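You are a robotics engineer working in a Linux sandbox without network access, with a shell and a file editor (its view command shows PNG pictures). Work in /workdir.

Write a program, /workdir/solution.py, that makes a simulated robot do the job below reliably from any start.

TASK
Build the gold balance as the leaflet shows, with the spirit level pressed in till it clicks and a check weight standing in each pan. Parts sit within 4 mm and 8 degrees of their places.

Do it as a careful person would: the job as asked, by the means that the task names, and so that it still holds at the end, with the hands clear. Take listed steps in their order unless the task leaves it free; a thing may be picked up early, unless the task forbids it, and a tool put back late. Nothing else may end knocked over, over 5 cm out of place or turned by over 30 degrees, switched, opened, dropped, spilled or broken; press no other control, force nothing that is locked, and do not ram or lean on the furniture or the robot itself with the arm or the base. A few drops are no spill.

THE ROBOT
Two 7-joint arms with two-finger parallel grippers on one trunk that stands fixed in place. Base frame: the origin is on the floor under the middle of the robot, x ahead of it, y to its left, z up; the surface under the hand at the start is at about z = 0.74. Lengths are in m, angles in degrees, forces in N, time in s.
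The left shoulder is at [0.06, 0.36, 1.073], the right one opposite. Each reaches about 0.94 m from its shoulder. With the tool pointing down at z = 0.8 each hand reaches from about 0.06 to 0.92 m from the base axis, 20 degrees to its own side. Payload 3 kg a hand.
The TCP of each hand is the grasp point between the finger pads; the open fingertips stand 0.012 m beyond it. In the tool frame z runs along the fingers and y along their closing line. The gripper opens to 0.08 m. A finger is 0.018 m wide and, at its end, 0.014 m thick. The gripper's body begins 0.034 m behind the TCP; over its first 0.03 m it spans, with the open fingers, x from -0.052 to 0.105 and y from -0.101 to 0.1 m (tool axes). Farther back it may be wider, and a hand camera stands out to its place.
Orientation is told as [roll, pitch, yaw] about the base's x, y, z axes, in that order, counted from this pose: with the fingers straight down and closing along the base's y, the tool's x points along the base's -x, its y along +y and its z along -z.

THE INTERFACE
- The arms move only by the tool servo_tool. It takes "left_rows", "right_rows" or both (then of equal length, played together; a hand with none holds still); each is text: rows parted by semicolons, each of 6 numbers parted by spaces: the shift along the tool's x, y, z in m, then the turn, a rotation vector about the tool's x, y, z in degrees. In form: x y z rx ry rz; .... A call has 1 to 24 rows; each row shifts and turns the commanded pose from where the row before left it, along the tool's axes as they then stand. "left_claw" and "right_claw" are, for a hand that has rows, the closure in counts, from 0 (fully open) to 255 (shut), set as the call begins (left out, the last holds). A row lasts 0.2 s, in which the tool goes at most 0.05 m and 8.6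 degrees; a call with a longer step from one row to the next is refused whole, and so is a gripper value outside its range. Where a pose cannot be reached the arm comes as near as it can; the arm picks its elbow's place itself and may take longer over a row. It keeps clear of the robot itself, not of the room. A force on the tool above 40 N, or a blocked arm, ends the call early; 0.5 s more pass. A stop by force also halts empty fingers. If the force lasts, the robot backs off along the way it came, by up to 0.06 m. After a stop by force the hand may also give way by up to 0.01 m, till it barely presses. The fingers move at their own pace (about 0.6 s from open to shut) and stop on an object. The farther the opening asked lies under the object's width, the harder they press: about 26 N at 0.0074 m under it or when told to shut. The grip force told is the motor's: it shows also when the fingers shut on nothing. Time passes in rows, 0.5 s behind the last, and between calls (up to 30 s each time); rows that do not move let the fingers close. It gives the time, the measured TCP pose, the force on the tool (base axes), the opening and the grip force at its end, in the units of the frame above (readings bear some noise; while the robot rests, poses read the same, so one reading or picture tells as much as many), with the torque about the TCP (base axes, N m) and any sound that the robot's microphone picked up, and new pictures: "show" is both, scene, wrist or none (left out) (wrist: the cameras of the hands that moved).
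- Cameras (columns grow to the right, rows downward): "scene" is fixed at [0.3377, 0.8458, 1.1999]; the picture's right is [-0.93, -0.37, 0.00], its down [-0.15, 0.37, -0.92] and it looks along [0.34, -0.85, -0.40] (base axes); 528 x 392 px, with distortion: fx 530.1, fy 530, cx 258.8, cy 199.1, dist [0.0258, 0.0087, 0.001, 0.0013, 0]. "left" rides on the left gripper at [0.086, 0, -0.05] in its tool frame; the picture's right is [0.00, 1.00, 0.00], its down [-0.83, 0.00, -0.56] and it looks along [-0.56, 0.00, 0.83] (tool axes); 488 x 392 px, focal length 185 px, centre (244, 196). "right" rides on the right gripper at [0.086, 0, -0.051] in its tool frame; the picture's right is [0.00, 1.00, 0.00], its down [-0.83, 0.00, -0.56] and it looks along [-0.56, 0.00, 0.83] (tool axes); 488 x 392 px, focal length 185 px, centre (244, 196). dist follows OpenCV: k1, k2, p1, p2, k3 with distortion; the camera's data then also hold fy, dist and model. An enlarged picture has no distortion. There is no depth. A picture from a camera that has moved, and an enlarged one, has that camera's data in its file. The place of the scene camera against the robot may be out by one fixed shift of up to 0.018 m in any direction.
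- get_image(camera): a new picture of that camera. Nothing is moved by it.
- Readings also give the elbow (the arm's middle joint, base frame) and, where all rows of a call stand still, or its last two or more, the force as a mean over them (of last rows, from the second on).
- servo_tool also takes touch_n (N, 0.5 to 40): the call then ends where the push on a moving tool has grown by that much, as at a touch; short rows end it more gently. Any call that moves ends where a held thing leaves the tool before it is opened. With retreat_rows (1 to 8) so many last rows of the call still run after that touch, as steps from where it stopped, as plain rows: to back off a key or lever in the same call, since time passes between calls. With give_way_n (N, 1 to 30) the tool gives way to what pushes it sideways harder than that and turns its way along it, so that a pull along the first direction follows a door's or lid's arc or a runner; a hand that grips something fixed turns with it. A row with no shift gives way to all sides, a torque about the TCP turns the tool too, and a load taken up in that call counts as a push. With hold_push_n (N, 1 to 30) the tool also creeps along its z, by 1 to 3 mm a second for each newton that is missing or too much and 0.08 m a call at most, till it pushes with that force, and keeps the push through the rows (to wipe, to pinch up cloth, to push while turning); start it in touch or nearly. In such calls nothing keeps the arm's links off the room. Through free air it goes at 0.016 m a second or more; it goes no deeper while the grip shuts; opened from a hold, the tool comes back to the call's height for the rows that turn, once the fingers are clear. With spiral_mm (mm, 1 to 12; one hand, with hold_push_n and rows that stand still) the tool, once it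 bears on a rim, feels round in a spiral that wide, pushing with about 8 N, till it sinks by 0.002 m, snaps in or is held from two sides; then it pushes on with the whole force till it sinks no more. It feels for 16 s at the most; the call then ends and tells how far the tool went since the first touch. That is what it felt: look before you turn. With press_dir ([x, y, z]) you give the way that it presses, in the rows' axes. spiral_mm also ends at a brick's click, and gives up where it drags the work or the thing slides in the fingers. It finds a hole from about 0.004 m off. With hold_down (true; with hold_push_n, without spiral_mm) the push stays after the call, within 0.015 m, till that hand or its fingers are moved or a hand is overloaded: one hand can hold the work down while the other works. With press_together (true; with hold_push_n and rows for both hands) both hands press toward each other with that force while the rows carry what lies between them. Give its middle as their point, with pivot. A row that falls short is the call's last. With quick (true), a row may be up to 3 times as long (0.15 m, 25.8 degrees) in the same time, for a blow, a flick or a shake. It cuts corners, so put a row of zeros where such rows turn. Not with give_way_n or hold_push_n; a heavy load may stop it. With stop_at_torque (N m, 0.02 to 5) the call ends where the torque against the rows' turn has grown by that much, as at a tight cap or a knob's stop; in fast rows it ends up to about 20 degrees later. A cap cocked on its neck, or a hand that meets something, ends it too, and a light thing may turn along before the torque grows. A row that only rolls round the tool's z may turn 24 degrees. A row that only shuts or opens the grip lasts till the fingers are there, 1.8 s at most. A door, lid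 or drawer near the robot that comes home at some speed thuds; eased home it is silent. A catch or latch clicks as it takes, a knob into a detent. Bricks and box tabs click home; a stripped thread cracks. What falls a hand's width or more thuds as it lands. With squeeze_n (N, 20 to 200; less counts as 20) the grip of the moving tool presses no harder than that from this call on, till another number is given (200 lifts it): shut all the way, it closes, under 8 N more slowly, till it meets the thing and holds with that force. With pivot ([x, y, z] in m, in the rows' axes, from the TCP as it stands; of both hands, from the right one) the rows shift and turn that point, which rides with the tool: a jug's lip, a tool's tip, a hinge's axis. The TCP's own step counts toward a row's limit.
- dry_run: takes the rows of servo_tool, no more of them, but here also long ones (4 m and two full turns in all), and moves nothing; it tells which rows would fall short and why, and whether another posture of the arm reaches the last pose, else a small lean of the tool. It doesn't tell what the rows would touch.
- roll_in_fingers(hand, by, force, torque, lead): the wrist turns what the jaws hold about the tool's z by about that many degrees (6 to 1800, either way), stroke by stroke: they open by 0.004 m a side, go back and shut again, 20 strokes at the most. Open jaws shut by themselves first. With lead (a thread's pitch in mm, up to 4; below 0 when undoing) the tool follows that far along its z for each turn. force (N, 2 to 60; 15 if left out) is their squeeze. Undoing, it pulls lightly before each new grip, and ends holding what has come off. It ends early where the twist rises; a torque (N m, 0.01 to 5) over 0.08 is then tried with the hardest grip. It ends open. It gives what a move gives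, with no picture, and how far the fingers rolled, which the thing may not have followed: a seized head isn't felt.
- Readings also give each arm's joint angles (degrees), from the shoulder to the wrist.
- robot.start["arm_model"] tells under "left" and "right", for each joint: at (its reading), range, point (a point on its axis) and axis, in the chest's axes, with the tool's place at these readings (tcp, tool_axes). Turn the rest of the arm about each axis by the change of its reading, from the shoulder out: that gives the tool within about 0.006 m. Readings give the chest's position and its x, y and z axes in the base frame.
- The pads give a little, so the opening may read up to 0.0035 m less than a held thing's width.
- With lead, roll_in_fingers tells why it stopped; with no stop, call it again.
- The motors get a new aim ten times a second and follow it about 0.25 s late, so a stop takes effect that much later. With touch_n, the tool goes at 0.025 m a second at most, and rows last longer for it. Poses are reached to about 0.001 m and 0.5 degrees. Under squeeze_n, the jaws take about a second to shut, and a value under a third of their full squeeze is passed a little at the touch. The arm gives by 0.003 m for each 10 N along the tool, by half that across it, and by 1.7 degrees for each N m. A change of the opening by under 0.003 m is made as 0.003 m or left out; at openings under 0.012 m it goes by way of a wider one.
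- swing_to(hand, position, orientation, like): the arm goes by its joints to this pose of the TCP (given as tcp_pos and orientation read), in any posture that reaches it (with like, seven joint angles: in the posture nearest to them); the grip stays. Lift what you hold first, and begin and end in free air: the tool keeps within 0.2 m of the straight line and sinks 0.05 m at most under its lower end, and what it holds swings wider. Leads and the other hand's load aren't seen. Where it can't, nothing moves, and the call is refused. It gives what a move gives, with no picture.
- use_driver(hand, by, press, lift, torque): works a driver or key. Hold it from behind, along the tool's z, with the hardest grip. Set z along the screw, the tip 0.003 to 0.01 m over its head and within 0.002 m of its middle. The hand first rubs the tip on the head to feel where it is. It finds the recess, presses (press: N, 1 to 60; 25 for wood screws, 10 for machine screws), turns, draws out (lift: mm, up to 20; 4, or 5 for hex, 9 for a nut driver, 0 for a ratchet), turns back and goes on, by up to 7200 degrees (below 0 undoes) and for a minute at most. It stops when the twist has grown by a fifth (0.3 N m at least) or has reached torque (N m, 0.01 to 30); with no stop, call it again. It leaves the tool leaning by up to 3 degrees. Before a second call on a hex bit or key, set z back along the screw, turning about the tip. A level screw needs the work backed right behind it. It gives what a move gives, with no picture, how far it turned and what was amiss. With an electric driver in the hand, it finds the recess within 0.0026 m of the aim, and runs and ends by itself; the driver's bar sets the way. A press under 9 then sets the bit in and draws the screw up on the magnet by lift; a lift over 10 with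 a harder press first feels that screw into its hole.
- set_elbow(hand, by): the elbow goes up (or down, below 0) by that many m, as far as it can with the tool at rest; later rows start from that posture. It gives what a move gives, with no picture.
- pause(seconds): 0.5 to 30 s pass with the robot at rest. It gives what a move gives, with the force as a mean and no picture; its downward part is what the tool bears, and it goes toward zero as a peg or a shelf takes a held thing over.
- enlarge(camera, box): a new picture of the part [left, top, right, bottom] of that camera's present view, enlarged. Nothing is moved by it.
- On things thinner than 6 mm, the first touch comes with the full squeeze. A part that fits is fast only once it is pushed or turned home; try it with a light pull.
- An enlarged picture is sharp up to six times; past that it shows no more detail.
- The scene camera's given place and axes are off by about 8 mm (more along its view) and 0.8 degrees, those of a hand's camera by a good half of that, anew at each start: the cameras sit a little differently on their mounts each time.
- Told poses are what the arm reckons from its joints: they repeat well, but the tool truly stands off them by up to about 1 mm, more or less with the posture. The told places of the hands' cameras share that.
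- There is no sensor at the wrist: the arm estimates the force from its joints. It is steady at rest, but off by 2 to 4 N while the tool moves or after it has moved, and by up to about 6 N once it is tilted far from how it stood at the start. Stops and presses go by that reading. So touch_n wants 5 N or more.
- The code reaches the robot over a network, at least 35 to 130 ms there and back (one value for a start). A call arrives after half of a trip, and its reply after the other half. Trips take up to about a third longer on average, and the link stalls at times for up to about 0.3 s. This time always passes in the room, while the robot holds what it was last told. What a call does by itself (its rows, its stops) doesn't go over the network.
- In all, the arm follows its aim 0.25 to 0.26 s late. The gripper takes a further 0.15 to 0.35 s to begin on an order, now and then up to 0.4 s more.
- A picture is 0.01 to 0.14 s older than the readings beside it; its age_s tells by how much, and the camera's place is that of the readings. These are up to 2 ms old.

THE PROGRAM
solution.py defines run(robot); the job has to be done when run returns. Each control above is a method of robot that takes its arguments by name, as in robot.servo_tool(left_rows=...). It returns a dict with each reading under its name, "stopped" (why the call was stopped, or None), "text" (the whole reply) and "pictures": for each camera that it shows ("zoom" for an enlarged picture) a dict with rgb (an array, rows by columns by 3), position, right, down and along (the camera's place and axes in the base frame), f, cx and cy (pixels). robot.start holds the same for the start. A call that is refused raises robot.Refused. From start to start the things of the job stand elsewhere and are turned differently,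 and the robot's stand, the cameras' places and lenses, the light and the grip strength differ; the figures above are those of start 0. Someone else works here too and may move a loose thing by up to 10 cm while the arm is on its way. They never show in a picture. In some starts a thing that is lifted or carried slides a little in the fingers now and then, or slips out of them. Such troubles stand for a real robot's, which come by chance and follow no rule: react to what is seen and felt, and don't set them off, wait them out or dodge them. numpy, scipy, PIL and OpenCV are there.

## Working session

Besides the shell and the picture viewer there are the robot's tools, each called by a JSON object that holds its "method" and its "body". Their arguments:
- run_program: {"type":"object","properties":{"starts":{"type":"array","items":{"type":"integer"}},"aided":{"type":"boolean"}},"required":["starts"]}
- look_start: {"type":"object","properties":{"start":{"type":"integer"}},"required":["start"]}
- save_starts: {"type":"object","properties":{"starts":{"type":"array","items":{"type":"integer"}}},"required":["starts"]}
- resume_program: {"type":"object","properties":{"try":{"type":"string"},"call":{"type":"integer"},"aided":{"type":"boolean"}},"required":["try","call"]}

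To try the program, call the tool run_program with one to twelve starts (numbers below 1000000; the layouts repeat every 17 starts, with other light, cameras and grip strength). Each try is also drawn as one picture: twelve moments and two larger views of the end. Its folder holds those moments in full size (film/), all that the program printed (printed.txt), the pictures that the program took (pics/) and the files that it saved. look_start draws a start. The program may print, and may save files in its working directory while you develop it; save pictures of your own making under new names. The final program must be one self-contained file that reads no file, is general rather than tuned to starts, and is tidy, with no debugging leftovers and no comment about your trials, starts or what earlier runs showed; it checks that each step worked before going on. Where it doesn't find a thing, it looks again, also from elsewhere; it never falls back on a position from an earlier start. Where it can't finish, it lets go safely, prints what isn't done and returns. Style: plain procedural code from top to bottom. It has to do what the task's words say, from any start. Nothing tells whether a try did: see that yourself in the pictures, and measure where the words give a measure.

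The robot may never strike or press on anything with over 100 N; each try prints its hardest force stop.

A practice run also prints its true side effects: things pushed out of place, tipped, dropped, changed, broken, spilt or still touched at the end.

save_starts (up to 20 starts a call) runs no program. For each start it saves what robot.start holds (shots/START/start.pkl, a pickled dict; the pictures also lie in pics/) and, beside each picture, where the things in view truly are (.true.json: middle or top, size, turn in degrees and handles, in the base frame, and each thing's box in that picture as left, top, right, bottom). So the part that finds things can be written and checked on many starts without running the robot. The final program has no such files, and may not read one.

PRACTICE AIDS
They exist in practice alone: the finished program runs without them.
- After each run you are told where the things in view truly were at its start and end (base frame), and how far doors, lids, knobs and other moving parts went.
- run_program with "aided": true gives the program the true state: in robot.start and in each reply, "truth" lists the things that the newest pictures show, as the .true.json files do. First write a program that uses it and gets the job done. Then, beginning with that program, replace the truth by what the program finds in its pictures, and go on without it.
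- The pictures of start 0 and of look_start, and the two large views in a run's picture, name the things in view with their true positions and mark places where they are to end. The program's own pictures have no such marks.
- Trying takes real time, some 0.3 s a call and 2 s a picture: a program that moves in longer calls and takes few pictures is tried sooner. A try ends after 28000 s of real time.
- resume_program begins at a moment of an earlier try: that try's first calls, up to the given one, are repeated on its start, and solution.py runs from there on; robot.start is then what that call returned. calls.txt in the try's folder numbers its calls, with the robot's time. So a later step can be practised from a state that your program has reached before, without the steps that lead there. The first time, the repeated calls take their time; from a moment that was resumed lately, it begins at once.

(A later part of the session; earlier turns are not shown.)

{"method": "run_program", "body": {"starts": [1,2,3,5,6,7,10,12,13,14,15,16], "aided": true}}

```text
start 1: the program ran to its end; ended at 193 s after 129 calls; force stops 0; side effects: none; picture: runs/008_start1/film.png
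truly, at the start (base frame, m): balance pillar middle [0.871, 0.085, 0.792], turned -113.0 degrees; gold balance beam middle [0.57, 0.075, 0.759], turned -129.0 degrees; index plate middle [0.702, 0.202, 0.787], turned -90.0 degrees; red pointer middle [0.703, 0.272, 0.777], turned -90.0 degrees; guide post middle [0.674, 0.372, 0.783], turned 49.0 degrees; trim collar middle [0.852, 0.23, 0.754], turned 47.0 degrees; pan carrier middle [0.82, -0.277, 0.756], turned 11.0 degrees; brass pan middle [0.717, -0.263, 0.761], turned -17.0 degrees; check weight middle [0.685, 0.014, 0.764], turned -125.0 degrees; guide post middle [0.609, 0.418, 0.749], turned -178.0 degrees; trim collar middle [0.745, 0.34, 0.754], turned 178.0 degrees; pan carrier middle [0.873, -0.151, 0.753], turned -89.0 degrees; brass pan middle [0.683, -0.37, 0.756], turned 79.0 degrees; check weight middle [0.733, -0.186, 0.764], turned -99.0 degrees; spirit level middle [0.866, 0.402, 0.748], turned -3.0 degrees; balance job board middle [0.723, 0.012, 0.763], turned -90.0 degrees
truly, at the end (base frame, m): balance pillar middle [0.871, 0.085, 0.792], turned -113.0 degrees; gold balance beam middle [0.57, 0.075, 0.759], turned -129.0 degrees; index plate middle [0.702, 0.202, 0.787], turned -90.0 degrees; red pointer middle [0.703, 0.272, 0.777], turned -90.0 degrees; guide post middle [0.674, 0.372, 0.783], turned 49.0 degrees; trim collar middle [0.852, 0.23, 0.754], turned 47.0 degrees; pan carrier middle [0.82, -0.277, 0.756], turned 11.0 degrees; brass pan middle [0.717, -0.263, 0.761], turned -17.0 degrees; check weight middle [0.685, 0.014, 0.764], turned -125.0 degrees; guide post middle [0.609, 0.418, 0.749], turned -178.0 degrees; trim collar middle [0.745, 0.34, 0.754], turned 178.0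 degrees; pan carrier middle [0.873, -0.151, 0.753], turned -89.0 degrees; brass pan middle [0.683, -0.37, 0.756], turned 79.0 degrees; check weight middle [0.733, -0.186, 0.764], turned -99.0 degrees; balance job board middle [0.723, 0.012, 0.763], turned -90.0 degrees; balance base middle [0.778, 0.012, 0.761], turned -90.0 degrees
short left [-0.0107      0.00785347  0.00014845]
short right [-0.0129     -0.01155347 -0.00025155]

start 2: the program ran to its end; ended at 175 s after 117 calls; force stops 0; side effects: none; picture: runs/008_start2/film.png
truly, at the start (base frame, m): balance pillar middle [0.852, 0.248, 0.792], turned 13.0 degrees; gold balance beam middle [0.654, 0.023, 0.767], turned -75.0 degrees; index plate middle [0.702, 0.252, 0.787], turned -90.0 degrees; red pointer middle [0.703, 0.322, 0.777], turned -90.0 degrees; guide post middle [0.68, 0.422, 0.783], turned 139.0 degrees; trim collar middle [0.628, 0.409, 0.754], turned 0.0 degrees; pan carrier middle [0.875, -0.141, 0.765], turned -123.0 degrees; brass pan middle [0.734, -0.139, 0.761], turned 17.0 degrees; check weight middle [0.652, -0.284, 0.764], turned -118.0 degrees; guide post middle [0.656, 0.217, 0.783], turned 144.0 degrees; trim collar middle [0.663, 0.296, 0.754], turned 137.0 degrees; pan carrier middle [0.84, -0.247, 0.756], turned 12.0 degrees; brass pan middle [0.748, -0.278, 0.761], turned 26.0 degrees; check weight middle [0.549, 0.022, 0.749], turned -90.0 degrees; spirit level middle [0.822, 0.449, 0.748], turned 1.0 degrees; balance job board middle [0.723, 0.062, 0.763], turned -90.0 degrees
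truly, at the end (base frame, m): balance pillar middle [0.852, 0.248, 0.792], turned 13.0 degrees; gold balance beam middle [0.654, 0.023, 0.767], turned -75.0 degrees; index plate middle [0.702, 0.252, 0.787], turned -90.0 degrees; red pointer middle [0.703, 0.322, 0.777], turned -90.0 degrees; guide post middle [0.68, 0.422, 0.783], turned 139.0 degrees; trim collar middle [0.628, 0.409, 0.754], turned 0.0 degrees; pan carrier middle [0.875, -0.141, 0.765], turned -123.0 degrees; brass pan middle [0.734, -0.139, 0.761], turned 17.0 degrees; check weight middle [0.652, -0.284, 0.764], turned -118.0 degrees; guide post middle [0.656, 0.217, 0.783], turned 144.0 degrees; trim collar middle [0.663, 0.296, 0.754], turned 137.0 degrees; pan carrier middle [0.84, -0.247, 0.756], turned 12.0 degrees; brass pan middle [0.748, -0.278, 0.761], turned 26.0 degrees; check weight middle [0.549, 0.022, 0.749], turned -90.0 degrees; spirit level middle [0.822, 0.449, 0.748], turned 1.0 degrees; balance job board middle [0.723, 0.062, 0.763], turned -90.0 degrees
short left [-0.0021      0.00255347  0.00044845]
short right [-0.022      -0.01985347 -0.00165155]

start 3: the program ran to its end; ended at 189 s after 129 calls; force stops 0; side effects: none; picture: runs/008_start3/film.png
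truly, at the start (base frame, m): balance pillar middle [0.796, -0.082, 0.783], turned -9.0 degrees; gold balance beam middle [0.505, -0.319, 0.76], turned 1.0 degrees; index plate middle [0.602, 0.152, 0.787], turned -90.0 degrees; red pointer middle [0.603, 0.222, 0.777], turned -90.0 degrees; guide post middle [0.745, 0.376, 0.749], turned 177.0 degrees; trim collar middle [0.725, 0.268, 0.754], turned 43.0 degrees; pan carrier middle [0.774, -0.244, 0.765], turned 47.0 degrees; brass pan middle [0.627, -0.422, 0.755], turned 1.0 degrees; check weight middle [0.51, -0.089, 0.764], turned -131.0 degrees; guide post middle [0.486, 0.067, 0.783], turned 118.0 degrees; trim collar middle [0.499, -0.026, 0.754], turned 93.0 degrees; pan carrier middle [0.776, -0.2, 0.765], turned 9.0 degrees; brass pan middle [0.703, -0.38, 0.761], turned 12.0 degrees; check weight middle [0.469, -0.102, 0.755], turned -86.0 degrees; spirit level middle [0.532, 0.202, 0.756], turned 135.0 degrees; balance job board middle [0.623, -0.038, 0.763], turned -90.0 degrees
truly, at the end (base frame, m): balance pillar middle [0.796, -0.082, 0.783], turned -9.0 degrees; gold balance beam middle [0.505, -0.319, 0.76], turned 1.0 degrees; index plate middle [0.602, 0.152, 0.787], turned -90.0 degrees; red pointer middle [0.603, 0.222, 0.777], turned -90.0 degrees; guide post middle [0.745, 0.376, 0.749], turned 177.0 degrees; trim collar middle [0.725, 0.268, 0.754], turned 43.0 degrees; pan carrier middle [0.774, -0.244, 0.765], turned 47.0 degrees; brass pan middle [0.627, -0.422, 0.755], turned 1.0 degrees; check weight middle [0.51, -0.089, 0.764], turned -131.0 degrees; guide post middle [0.486, 0.067, 0.783], turned 118.0 degrees; trim collar middle [0.499, -0.026, 0.754], turned 93.0 degrees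; pan carrier middle [0.776, -0.2, 0.765], turned 9.0 degrees; brass pan middle [0.703, -0.38, 0.761], turned 12.0 degrees; check weight middle [0.469, -0.102, 0.755], turned -86.0 degrees; spirit level middle [0.532, 0.202, 0.756], turned 135.0 degrees; balance base middle [0.678, -0.038, 0.761], turned -90.0 degrees

start 5: the program ran to its end; ended at 171 s after 117 calls; force stops 0; side effects: none; picture: runs/008_start5/film.png
truly, at the start (base frame, m): balance pillar middle [0.818, 0.197, 0.75], turned 96.0 degrees; gold balance beam middle [0.563, 0.062, 0.768], turned -90.0 degrees; index plate middle [0.602, 0.252, 0.787], turned -90.0 degrees; red pointer middle [0.603, 0.322, 0.777], turned -90.0 degrees; guide post middle [0.568, 0.257, 0.783], turned -132.0 degrees; trim collar middle [0.639, 0.219, 0.754], turned 69.0 degrees; pan carrier middle [0.731, -0.218, 0.756], turned -168.0 degrees; brass pan middle [0.538, -0.146, 0.761], turned -94.0 degrees; check weight middle [0.488, -0.01, 0.764], turned 143.0 degrees; guide post middle [0.53, 0.221, 0.783], turned -58.0 degrees; trim collar middle [0.574, 0.211, 0.754], turned 36.0 degrees; pan carrier middle [0.772, -0.212, 0.765], turned -30.0 degrees; brass pan middle [0.642, -0.252, 0.761], turned 86.0 degrees; check weight middle [0.601, 0.016, 0.764], turned -9.0 degrees; spirit level middle [0.521, 0.255, 0.756], turned 3.0 degrees; balance job board middle [0.623, 0.062, 0.763], turned -90.0 degrees
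truly, at the end (base frame, m): balance pillar middle [0.818, 0.197, 0.75], turned 96.0 degrees; gold balance beam middle [0.563, 0.062, 0.768], turned -90.0 degrees; index plate middle [0.602, 0.252, 0.787], turned -90.0 degrees; red pointer middle [0.603, 0.322, 0.777], turned -90.0 degrees; guide post middle [0.568, 0.257, 0.783], turned -132.0 degrees; trim collar middle [0.639, 0.219, 0.754], turned 69.0 degrees; pan carrier middle [0.731, -0.218, 0.756], turned -168.0 degrees; brass pan middle [0.538, -0.146, 0.761], turned -94.0 degrees; check weight middle [0.488, -0.01, 0.764], turned 143.0 degrees; guide post middle [0.53, 0.221, 0.783], turned -58.0 degrees; trim collar middle [0.574, 0.211, 0.754], turned 36.0 degrees; pan carrier middle [0.772, -0.212, 0.765], turned -30.0 degrees; brass pan middle [0.642, -0.252, 0.761], turned 86.0 degrees; check weight middle [0.601, 0.016, 0.764], turned -9.0 degrees; spirit level middle [0.521, 0.255, 0.756], turned 3.0 degrees; balance base middle [0.678, 0.062, 0.761], turned -90.0 degrees

start 6: the program ran to its end; ended at 171 s after 117 calls; force stops 0; side effects: none; picture: runs/008_start6/film.png
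truly, at the start (base frame, m): balance pillar middle [0.676, 0.174, 0.792], turned 26.0 degrees; gold balance beam middle [0.547, 0.253, 0.76], turned 81.0 degrees; index plate middle [0.605, 0.202, 0.787], turned -90.0 degrees; red pointer middle [0.603, 0.272, 0.777], turned -90.0 degrees; guide post middle [0.672, 0.391, 0.774], turned -119.0 degrees; trim collar middle [0.501, 0.116, 0.754], turned 107.0 degrees; pan carrier middle [0.767, 0.085, 0.753], turned -90.0 degrees; brass pan middle [0.608, -0.178, 0.761], turned -90.0 degrees; check weight middle [0.576, 0.037, 0.764], turned -116.0 degrees; guide post middle [0.718, 0.354, 0.783], turned -108.0 degrees; trim collar middle [0.598, 0.321, 0.754], turned 81.0 degrees; pan carrier middle [0.779, -0.156, 0.747], turned -54.0 degrees; brass pan middle [0.567, -0.098, 0.761], turned -167.0 degrees; check weight middle [0.456, -0.171, 0.749], turned 91.0 degrees; spirit level middle [0.785, 0.329, 0.748], turned 91.0 degrees; balance base middle [0.678, 0.012, 0.761], turned -90.0 degrees
truly, at the end (base frame, m): balance pillar middle [0.676, 0.174, 0.792], turned 26.0 degrees; gold balance beam middle [0.547, 0.253, 0.76], turned 81.0 degrees; index plate middle [0.605, 0.202, 0.787], turned -90.0 degrees; red pointer middle [0.603, 0.272, 0.777], turned -90.0 degrees; guide post middle [0.672, 0.391, 0.774], turned -119.0 degrees; trim collar middle [0.501, 0.116, 0.754], turned 107.0 degrees; pan carrier middle [0.767, 0.085, 0.753], turned -90.0 degrees; brass pan middle [0.608, -0.178, 0.761], turned -90.0 degrees; check weight middle [0.576, 0.037, 0.764], turned -116.0 degrees; guide post middle [0.718, 0.354, 0.783], turned -108.0 degrees; trim collar middle [0.598, 0.321, 0.754], turned 81.0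 degrees; pan carrier middle [0.779, -0.156, 0.747], turned -54.0 degrees; brass pan middle [0.567, -0.098, 0.761], turned -167.0 degrees; check weight middle [0.456, -0.171, 0.749], turned 91.0 degrees; spirit level middle [0.785, 0.329, 0.748], turned 91.0 degrees; balance job board middle [0.623, 0.012, 0.763], turned -90.0 degrees

start 7: the program ran to its end; ended at 181 s after 123 calls; force stops 0; side effects: none; picture: runs/008_start7/film.png
truly, at the start (base frame, m): balance pillar middle [0.699, 0.202, 0.794], turned -90.0 degrees; gold balance beam middle [0.554, 0.061, 0.768], turned 84.0 degrees; index plate middle [0.603, 0.202, 0.787], turned -90.0 degrees; red pointer middle [0.603, 0.272, 0.777], turned -90.0 degrees; guide post middle [0.646, 0.35, 0.783], turned 103.0 degrees; trim collar middle [0.505, 0.169, 0.754], turned -45.0 degrees; pan carrier middle [0.779, 0.088, 0.747], turned -128.0 degrees; brass pan middle [0.646, -0.22, 0.761], turned -5.0 degrees; check weight middle [0.614, -0.337, 0.764], turned 163.0 degrees; guide post middle [0.746, 0.266, 0.783], turned 12.0 degrees; trim collar middle [0.735, 0.391, 0.747], turned 1.0 degrees; pan carrier middle [0.762, -0.057, 0.755], turned -130.0 degrees; brass pan middle [0.509, -0.315, 0.761], turned 129.0 degrees; check weight middle [0.505, -0.131, 0.764], turned 114.0 degrees; spirit level middle [0.605, 0.091, 0.756], turned -171.0 degrees; balance base middle [0.678, 0.012, 0.761], turned -90.0 degrees
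truly, at the end (base frame, m): balance pillar middle [0.699, 0.202, 0.794], turned -90.0 degrees; gold balance beam middle [0.554, 0.061, 0.768], turned 84.0 degrees; index plate middle [0.603, 0.202, 0.787], turned -90.0 degrees; red pointer middle [0.603, 0.272, 0.777], turned -90.0 degrees; guide post middle [0.646, 0.35, 0.783], turned 103.0 degrees; trim collar middle [0.505, 0.169, 0.754], turned -45.0 degrees; pan carrier middle [0.779, 0.088, 0.747], turned -128.0 degrees; brass pan middle [0.646, -0.22, 0.761], turned -5.0 degrees; check weight middle [0.614, -0.337, 0.764], turned 163.0 degrees; guide post middle [0.746, 0.266, 0.783], turned 12.0 degrees; trim collar middle [0.735, 0.391, 0.747], turned 1.0 degrees; pan carrier middle [0.762, -0.057, 0.755], turned -130.0 degrees; brass pan middle [0.509, -0.315, 0.761], turned 129.0 degrees; check weight middle [0.505, -0.131, 0.764], turned 114.0 degrees; spirit level middle [0.605, 0.091, 0.756], turned -171.0 degrees; balance base middle [0.678, 0.012, 0.761], turned -90.0 degrees

start 10: the program ran to its end; ended at 177 s after 117 calls; force stops 0; side effects: none; picture: runs/008_start10/film.png
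truly, at the start (base frame, m): balance pillar middle [0.783, -0.111, 0.783], turned 53.0 degrees; gold balance beam middle [0.563, -0.038, 0.768], turned -90.0 degrees; index plate middle [0.602, 0.152, 0.787], turned -90.0 degrees; red pointer middle [0.603, 0.222, 0.777], turned -90.0 degrees; guide post middle [0.512, 0.283, 0.783], turned 118.0 degrees; trim collar middle [0.493, -0.062, 0.754], turned 15.0 degrees; pan carrier middle [0.78, -0.169, 0.747], turned -50.0 degrees; brass pan middle [0.535, -0.399, 0.761], turned 95.0 degrees; check weight middle [0.515, -0.1, 0.764], turned -79.0 degrees; guide post middle [0.511, 0.221, 0.783], turned 43.0 degrees; trim collar middle [0.565, 0.318, 0.754], turned -112.0 degrees; pan carrier middle [0.676, -0.357, 0.756], turned -5.0 degrees; brass pan middle [0.505, -0.304, 0.761], turned -118.0 degrees; check weight middle [0.744, -0.368, 0.764], turned -137.0 degrees; spirit level middle [0.462, 0.051, 0.748], turned 88.0 degrees; balance base middle [0.678, -0.038, 0.761], turned -90.0 degrees
truly, at the end (base frame, m): balance pillar middle [0.783, -0.111, 0.783], turned 53.0 degrees; gold balance beam middle [0.563, -0.038, 0.768], turned -90.0 degrees; index plate middle [0.602, 0.152, 0.787], turned -90.0 degrees; red pointer middle [0.603, 0.222, 0.777], turned -90.0 degrees; guide post middle [0.512, 0.283, 0.783], turned 118.0 degrees; trim collar middle [0.493, -0.062, 0.754], turned 15.0 degrees; pan carrier middle [0.78, -0.169, 0.747], turned -50.0 degrees; brass pan middle [0.535, -0.399, 0.761], turned 95.0 degrees; check weight middle [0.515, -0.1, 0.764], turned -79.0 degrees; guide post middle [0.511, 0.221, 0.783], turned 43.0 degrees; trim collar middle [0.565, 0.318, 0.754], turned -112.0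 degrees; pan carrier middle [0.676, -0.357, 0.756], turned -5.0 degrees; brass pan middle [0.505, -0.304, 0.761], turned -118.0 degrees; check weight middle [0.744, -0.368, 0.764], turned -137.0 degrees; spirit level middle [0.462, 0.051, 0.748], turned 88.0 degrees; leaflet middle [0.939, -0.137, 0.873], turned -90.0 degrees

start 12: the program ran to its end; ended at 181 s after 123 calls; force stops 0; side effects: none; picture: runs/008_start12/film.png
truly, at the start (base frame, m): balance pillar middle [0.804, 0.052, 0.792], turned -9.0 degrees; gold balance beam middle [0.565, -0.057, 0.764], turned 67.0 degrees; index plate middle [0.652, 0.152, 0.787], turned -90.0 degrees; red pointer middle [0.653, 0.222, 0.777], turned -90.0 degrees; guide post middle [0.722, 0.123, 0.783], turned 45.0 degrees; trim collar middle [0.548, 0.246, 0.754], turned -66.0 degrees; pan carrier middle [0.821, -0.042, 0.752], turned 130.0 degrees; brass pan middle [0.516, -0.357, 0.756], turned 129.0 degrees; check weight middle [0.578, -0.275, 0.764], turned -33.0 degrees; guide post middle [0.634, 0.302, 0.783], turned -133.0 degrees; trim collar middle [0.63, 0.092, 0.754], turned -169.0 degrees; pan carrier middle [0.82, -0.245, 0.753], turned -115.0 degrees; brass pan middle [0.618, -0.362, 0.761], turned -78.0 degrees; check weight middle [0.604, -0.204, 0.764], turned 42.0 degrees; spirit level middle [0.805, 0.32, 0.756], turned -170.0 degrees; balance job board middle [0.673, -0.038, 0.763], turned -90.0 degrees
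truly, at the end (base frame, m): balance pillar middle [0.804, 0.052, 0.792], turned -9.0 degrees; gold balance beam middle [0.565, -0.057, 0.764], turned 67.0 degrees; index plate middle [0.652, 0.152, 0.787], turned -90.0 degrees; red pointer middle [0.653, 0.222, 0.777], turned -90.0 degrees; guide post middle [0.722, 0.123, 0.783], turned 45.0 degrees; trim collar middle [0.548, 0.246, 0.754], turned -66.0 degrees; pan carrier middle [0.821, -0.042, 0.752], turned 130.0 degrees; brass pan middle [0.516, -0.357, 0.756], turned 129.0 degrees; check weight middle [0.578, -0.275, 0.764], turned -33.0 degrees; guide post middle [0.634, 0.302, 0.783], turned -133.0 degrees; trim collar middle [0.63, 0.092, 0.754], turned -169.0 degrees; pan carrier middle [0.82, -0.245, 0.753], turned -115.0 degrees; brass pan middle [0.618, -0.362, 0.761], turned -78.0 degrees; check weight middle [0.604, -0.204, 0.764], turned 42.0 degrees; spirit level middle [0.805, 0.32, 0.756], turned -170.0 degrees; balance job board middle [0.673, -0.038, 0.763], turned -90.0 degrees
short left [-6.20000000e-03  4.65346533e-03 -5.15512499e-05]

start 13: the program ran to its end; ended at 173 s after 117 calls; force stops 0; side effects: none; picture: runs/008_start13/film.png
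truly, at the start (base frame, m): balance pillar middle [0.686, 0.142, 0.792], turned 166.0 degrees; gold balance beam middle [0.468, 0.057, 0.76], turned -113.0 degrees; index plate middle [0.552, 0.152, 0.787], turned -90.0 degrees; red pointer middle [0.553, 0.222, 0.777], turned -90.0 degrees; guide post middle [0.7, 0.327, 0.783], turned -128.0 degrees; trim collar middle [0.671, 0.282, 0.754], turned -138.0 degrees; pan carrier middle [0.707, -0.197, 0.755], turned -112.0 degrees; brass pan middle [0.495, -0.38, 0.761], turned 15.0 degrees; check weight middle [0.465, -0.148, 0.764], turned -133.0 degrees; guide post middle [0.509, 0.289, 0.783], turned 137.0 degrees; trim collar middle [0.45, 0.33, 0.754], turned 96.0 degrees; pan carrier middle [0.701, -0.299, 0.756], turned 38.0 degrees; brass pan middle [0.578, -0.305, 0.761], turned -81.0 degrees; check weight middle [0.554, -0.04, 0.764], turned -179.0 degrees; spirit level middle [0.615, 0.316, 0.756], turned -156.0 degrees; balance base middle [0.628, -0.038, 0.761], turned -90.0 degrees
truly, at the end (base frame, m): balance pillar middle [0.686, 0.142, 0.792], turned 166.0 degrees; gold balance beam middle [0.468, 0.057, 0.76], turned -113.0 degrees; index plate middle [0.552, 0.152, 0.787], turned -90.0 degrees; red pointer middle [0.553, 0.222, 0.777], turned -90.0 degrees; guide post middle [0.7, 0.327, 0.783], turned -128.0 degrees; trim collar middle [0.671, 0.282, 0.754], turned -138.0 degrees; pan carrier middle [0.707, -0.197, 0.755], turned -112.0 degrees; brass pan middle [0.495, -0.38, 0.761], turned 15.0 degrees; check weight middle [0.465, -0.148, 0.764], turned -133.0 degrees; guide post middle [0.509, 0.289, 0.783], turned 137.0 degrees; trim collar middle [0.45, 0.33, 0.754], turned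 96.0 degrees; pan carrier middle [0.701, -0.299, 0.756], turned 38.0 degrees; brass pan middle [0.578, -0.305, 0.761], turned -81.0 degrees; check weight middle [0.554, -0.04, 0.764], turned -179.0 degrees; spirit level middle [0.615, 0.316, 0.756], turned -156.0 degrees; balance base middle [0.628, -0.038, 0.761], turned -90.0 degrees

start 14: the program ran to its end; ended at 188 s after 123 calls; force stops 0; side effects: none; picture: runs/008_start14/film.png
truly, at the start (base frame, m): balance pillar middle [0.829, -0.015, 0.783], turned 115.0 degrees; gold balance beam middle [0.553, -0.056, 0.76], turned -15.0 degrees; index plate middle [0.652, 0.102, 0.787], turned -90.0 degrees; red pointer middle [0.653, 0.172, 0.777], turned -90.0 degrees; guide post middle [0.858, 0.191, 0.749], turned -88.0 degrees; trim collar middle [0.565, -0.182, 0.754], turned -150.0 degrees; pan carrier middle [0.819, -0.231, 0.753], turned -114.0 degrees; brass pan middle [0.534, -0.243, 0.761], turned -88.0 degrees; check weight middle [0.716, -0.27, 0.764], turned -140.0 degrees; guide post middle [0.64, 0.046, 0.783], turned 70.0 degrees; trim collar middle [0.628, 0.248, 0.754], turned -162.0 degrees; pan carrier middle [0.815, -0.181, 0.754], turned 75.0 degrees; brass pan middle [0.651, -0.299, 0.761], turned 99.0 degrees; check weight middle [0.558, -0.134, 0.764], turned -128.0 degrees; spirit level middle [0.73, 0.138, 0.756], turned 147.0 degrees; balance job board middle [0.673, -0.088, 0.763], turned -90.0 degrees
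truly, at the end (base frame, m): balance pillar middle [0.829, -0.015, 0.783], turned 115.0 degrees; gold balance beam middle [0.553, -0.056, 0.76], turned -15.0 degrees; index plate middle [0.652, 0.102, 0.787], turned -90.0 degrees; red pointer middle [0.653, 0.172, 0.777], turned -90.0 degrees; guide post middle [0.858, 0.191, 0.749], turned -88.0 degrees; trim collar middle [0.565, -0.182, 0.754], turned -150.0 degrees; pan carrier middle [0.819, -0.231, 0.753], turned -114.0 degrees; brass pan middle [0.534, -0.243, 0.761], turned -88.0 degrees; check weight middle [0.716, -0.27, 0.764], turned -140.0 degrees; guide post middle [0.64, 0.046, 0.783], turned 70.0 degrees; trim collar middle [0.628, 0.248, 0.754], turned -162.0 degrees; pan carrier middle [0.815, -0.181, 0.754], turned 75.0 degrees; brass pan middle [0.651, -0.299, 0.761], turned 99.0 degrees; check weight middle [0.558, -0.134, 0.764], turned -128.0 degrees; spirit level middle [0.73, 0.138, 0.756], turned 147.0 degrees; balance base middle [0.728, -0.088, 0.761], turned -90.0 degrees
short left [-0.0153      0.01355347 -0.00055155]

start 15: the program ran to its end; ended at 176 s after 123 calls; force stops 0; side effects: none; picture: runs/008_start15/film.png
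truly, at the start (base frame, m): balance pillar middle [0.765, 0.149, 0.792], turned -6.0 degrees; gold balance beam middle [0.484, 0.135, 0.76], turned -100.0 degrees; index plate middle [0.602, 0.202, 0.787], turned -90.0 degrees; red pointer middle [0.603, 0.272, 0.777], turned -90.0 degrees; guide post middle [0.582, 0.035, 0.783], turned -27.0 degrees; trim collar middle [0.501, 0.322, 0.754], turned 68.0 degrees; pan carrier middle [0.765, -0.272, 0.754], turned 49.0 degrees; brass pan middle [0.56, -0.125, 0.761], turned -97.0 degrees; check weight middle [0.557, 0.094, 0.764], turned -177.0 degrees; guide post middle [0.571, -0.017, 0.783], turned -76.0 degrees; trim collar middle [0.632, 0.269, 0.754], turned 143.0 degrees; pan carrier middle [0.74, -0.214, 0.756], turned -150.0 degrees; brass pan middle [0.607, -0.369, 0.756], turned 173.0 degrees; check weight middle [0.564, -0.279, 0.764], turned 44.0 degrees; spirit level middle [0.63, 0.17, 0.756], turned -165.0 degrees; balance base middle [0.678, 0.012, 0.761], turned -90.0 degrees
truly, at the end (base frame, m): balance pillar middle [0.765, 0.149, 0.792], turned -6.0 degrees; gold balance beam middle [0.484, 0.135, 0.76], turned -100.0 degrees; index plate middle [0.602, 0.202, 0.787], turned -90.0 degrees; red pointer middle [0.603, 0.272, 0.777], turned -90.0 degrees; guide post middle [0.582, 0.035, 0.783], turned -27.0 degrees; trim collar middle [0.501, 0.322, 0.754], turned 68.0 degrees; pan carrier middle [0.765, -0.272, 0.754], turned 49.0 degrees; brass pan middle [0.56, -0.125, 0.761], turned -97.0 degrees; check weight middle [0.557, 0.094, 0.764], turned -177.0 degrees; guide post middle [0.571, -0.017, 0.783], turned -76.0 degrees; trim collar middle [0.632, 0.269, 0.754], turned 143.0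 degrees; pan carrier middle [0.74, -0.214, 0.756], turned -150.0 degrees; brass pan middle [0.607, -0.369, 0.756], turned 173.0 degrees; check weight middle [0.564, -0.279, 0.764], turned 44.0 degrees; spirit level middle [0.63, 0.17, 0.756], turned -165.0 degrees; balance job board middle [0.623, 0.012, 0.763], turned -90.0 degrees

start 16: the program ran to its end; ended at 166 s after 117 calls; force stops 0; side effects: none; picture: runs/008_start16/film.png
truly, at the start (base frame, m): balance pillar middle [0.799, 0.252, 0.794], turned -90.0 degrees; gold balance beam middle [0.659, 0.021, 0.768], turned 91.0 degrees; index plate middle [0.703, 0.252, 0.787], turned -90.0 degrees; red pointer middle [0.703, 0.322, 0.777], turned -90.0 degrees; guide post middle [0.754, 0.3, 0.783], turned -130.0 degrees; trim collar middle [0.772, 0.423, 0.754], turned 158.0 degrees; pan carrier middle [0.773, -0.179, 0.756], turned -174.0 degrees; brass pan middle [0.599, 0.105, 0.761], turned -2.0 degrees; check weight middle [0.702, 0.0, 0.764], turned 161.0 degrees; guide post middle [0.694, 0.413, 0.783], turned -133.0 degrees; trim collar middle [0.606, 0.417, 0.754], turned 137.0 degrees; pan carrier middle [0.884, -0.156, 0.747], turned -21.0 degrees; brass pan middle [0.677, -0.269, 0.761], turned 120.0 degrees; check weight middle [0.579, 0.042, 0.764], turned 150.0 degrees; spirit level middle [0.754, 0.356, 0.756], turned -26.0 degrees; balance job board middle [0.723, 0.062, 0.763], turned -90.0 degrees
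truly, at the end (base frame, m): balance pillar middle [0.799, 0.252, 0.794], turned -90.0 degrees; gold balance beam middle [0.659, 0.021, 0.768], turned 91.0 degrees; index plate middle [0.703, 0.252, 0.787], turned -90.0 degrees; red pointer middle [0.703, 0.322, 0.777], turned -90.0 degrees; guide post middle [0.754, 0.3, 0.783], turned -130.0 degrees; trim collar middle [0.772, 0.423, 0.754], turned 158.0 degrees; pan carrier middle [0.773, -0.179, 0.756], turned -174.0 degrees; brass pan middle [0.599, 0.105, 0.761], turned -2.0 degrees; check weight middle [0.702, 0.0, 0.764], turned 161.0 degrees; guide post middle [0.694, 0.413, 0.783], turned -133.0 degrees; trim collar middle [0.606, 0.417, 0.754], turned 137.0 degrees; pan carrier middle [0.884, -0.156, 0.747], turned -21.0 degrees; brass pan middle [0.677, -0.269, 0.761], turned 120.0 degrees; check weight middle [0.579, 0.042, 0.764], turned 150.0 degrees; spirit level middle [0.754, 0.356, 0.756], turned -26.0 degrees; balance base middle [0.778, 0.062, 0.761], turned -90.0 degrees
short left [-0.003       0.00245347  0.00024845]
short right [-0.0221     -0.01955347 -0.00065155]
```

```bash
cd /workdir; ls runs
```

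```text
002_start0
003_start0
004_start0
005_start0
005_start3
005_start5
006_start0
007_start0
008_start1
008_start10
008_start12
008_start13
008_start14
008_start15
008_start16
008_start2
008_start3
008_start5
008_start6
008_start7
```

```bash
cd /workdir; ls; ls runs; wc -l src/* dev/*.py
```

```text
dev
pics
runs
shots
solution.py
src
start0
002_start0
003_start0
004_start0
005_start0
005_start3
005_start5
006_start0
007_start0
008_start1
008_start10
008_start12
008_start13
008_start14
008_start15
008_start16
008_start2
008_start3
008_start5
008_start6
008_start7
   16 src/00_head.py
   87 src/10_geometry.py
  148 src/20_shapes.py
   49 src/25_kit.py
   68 src/30_fit.py
   64 src/40_calib.py
   17 dev/dims.py
   12 dev/e1.py
   15 dev/e2.py
   25 dev/e3.py
   33 dev/e4.py
   45 dev/e5.py
   10 dev/e6.py
    4 dev/e7.py
   47 dev/lib0.py
   27 dev/load.py
   13 dev/sheet.py
  680 total
```

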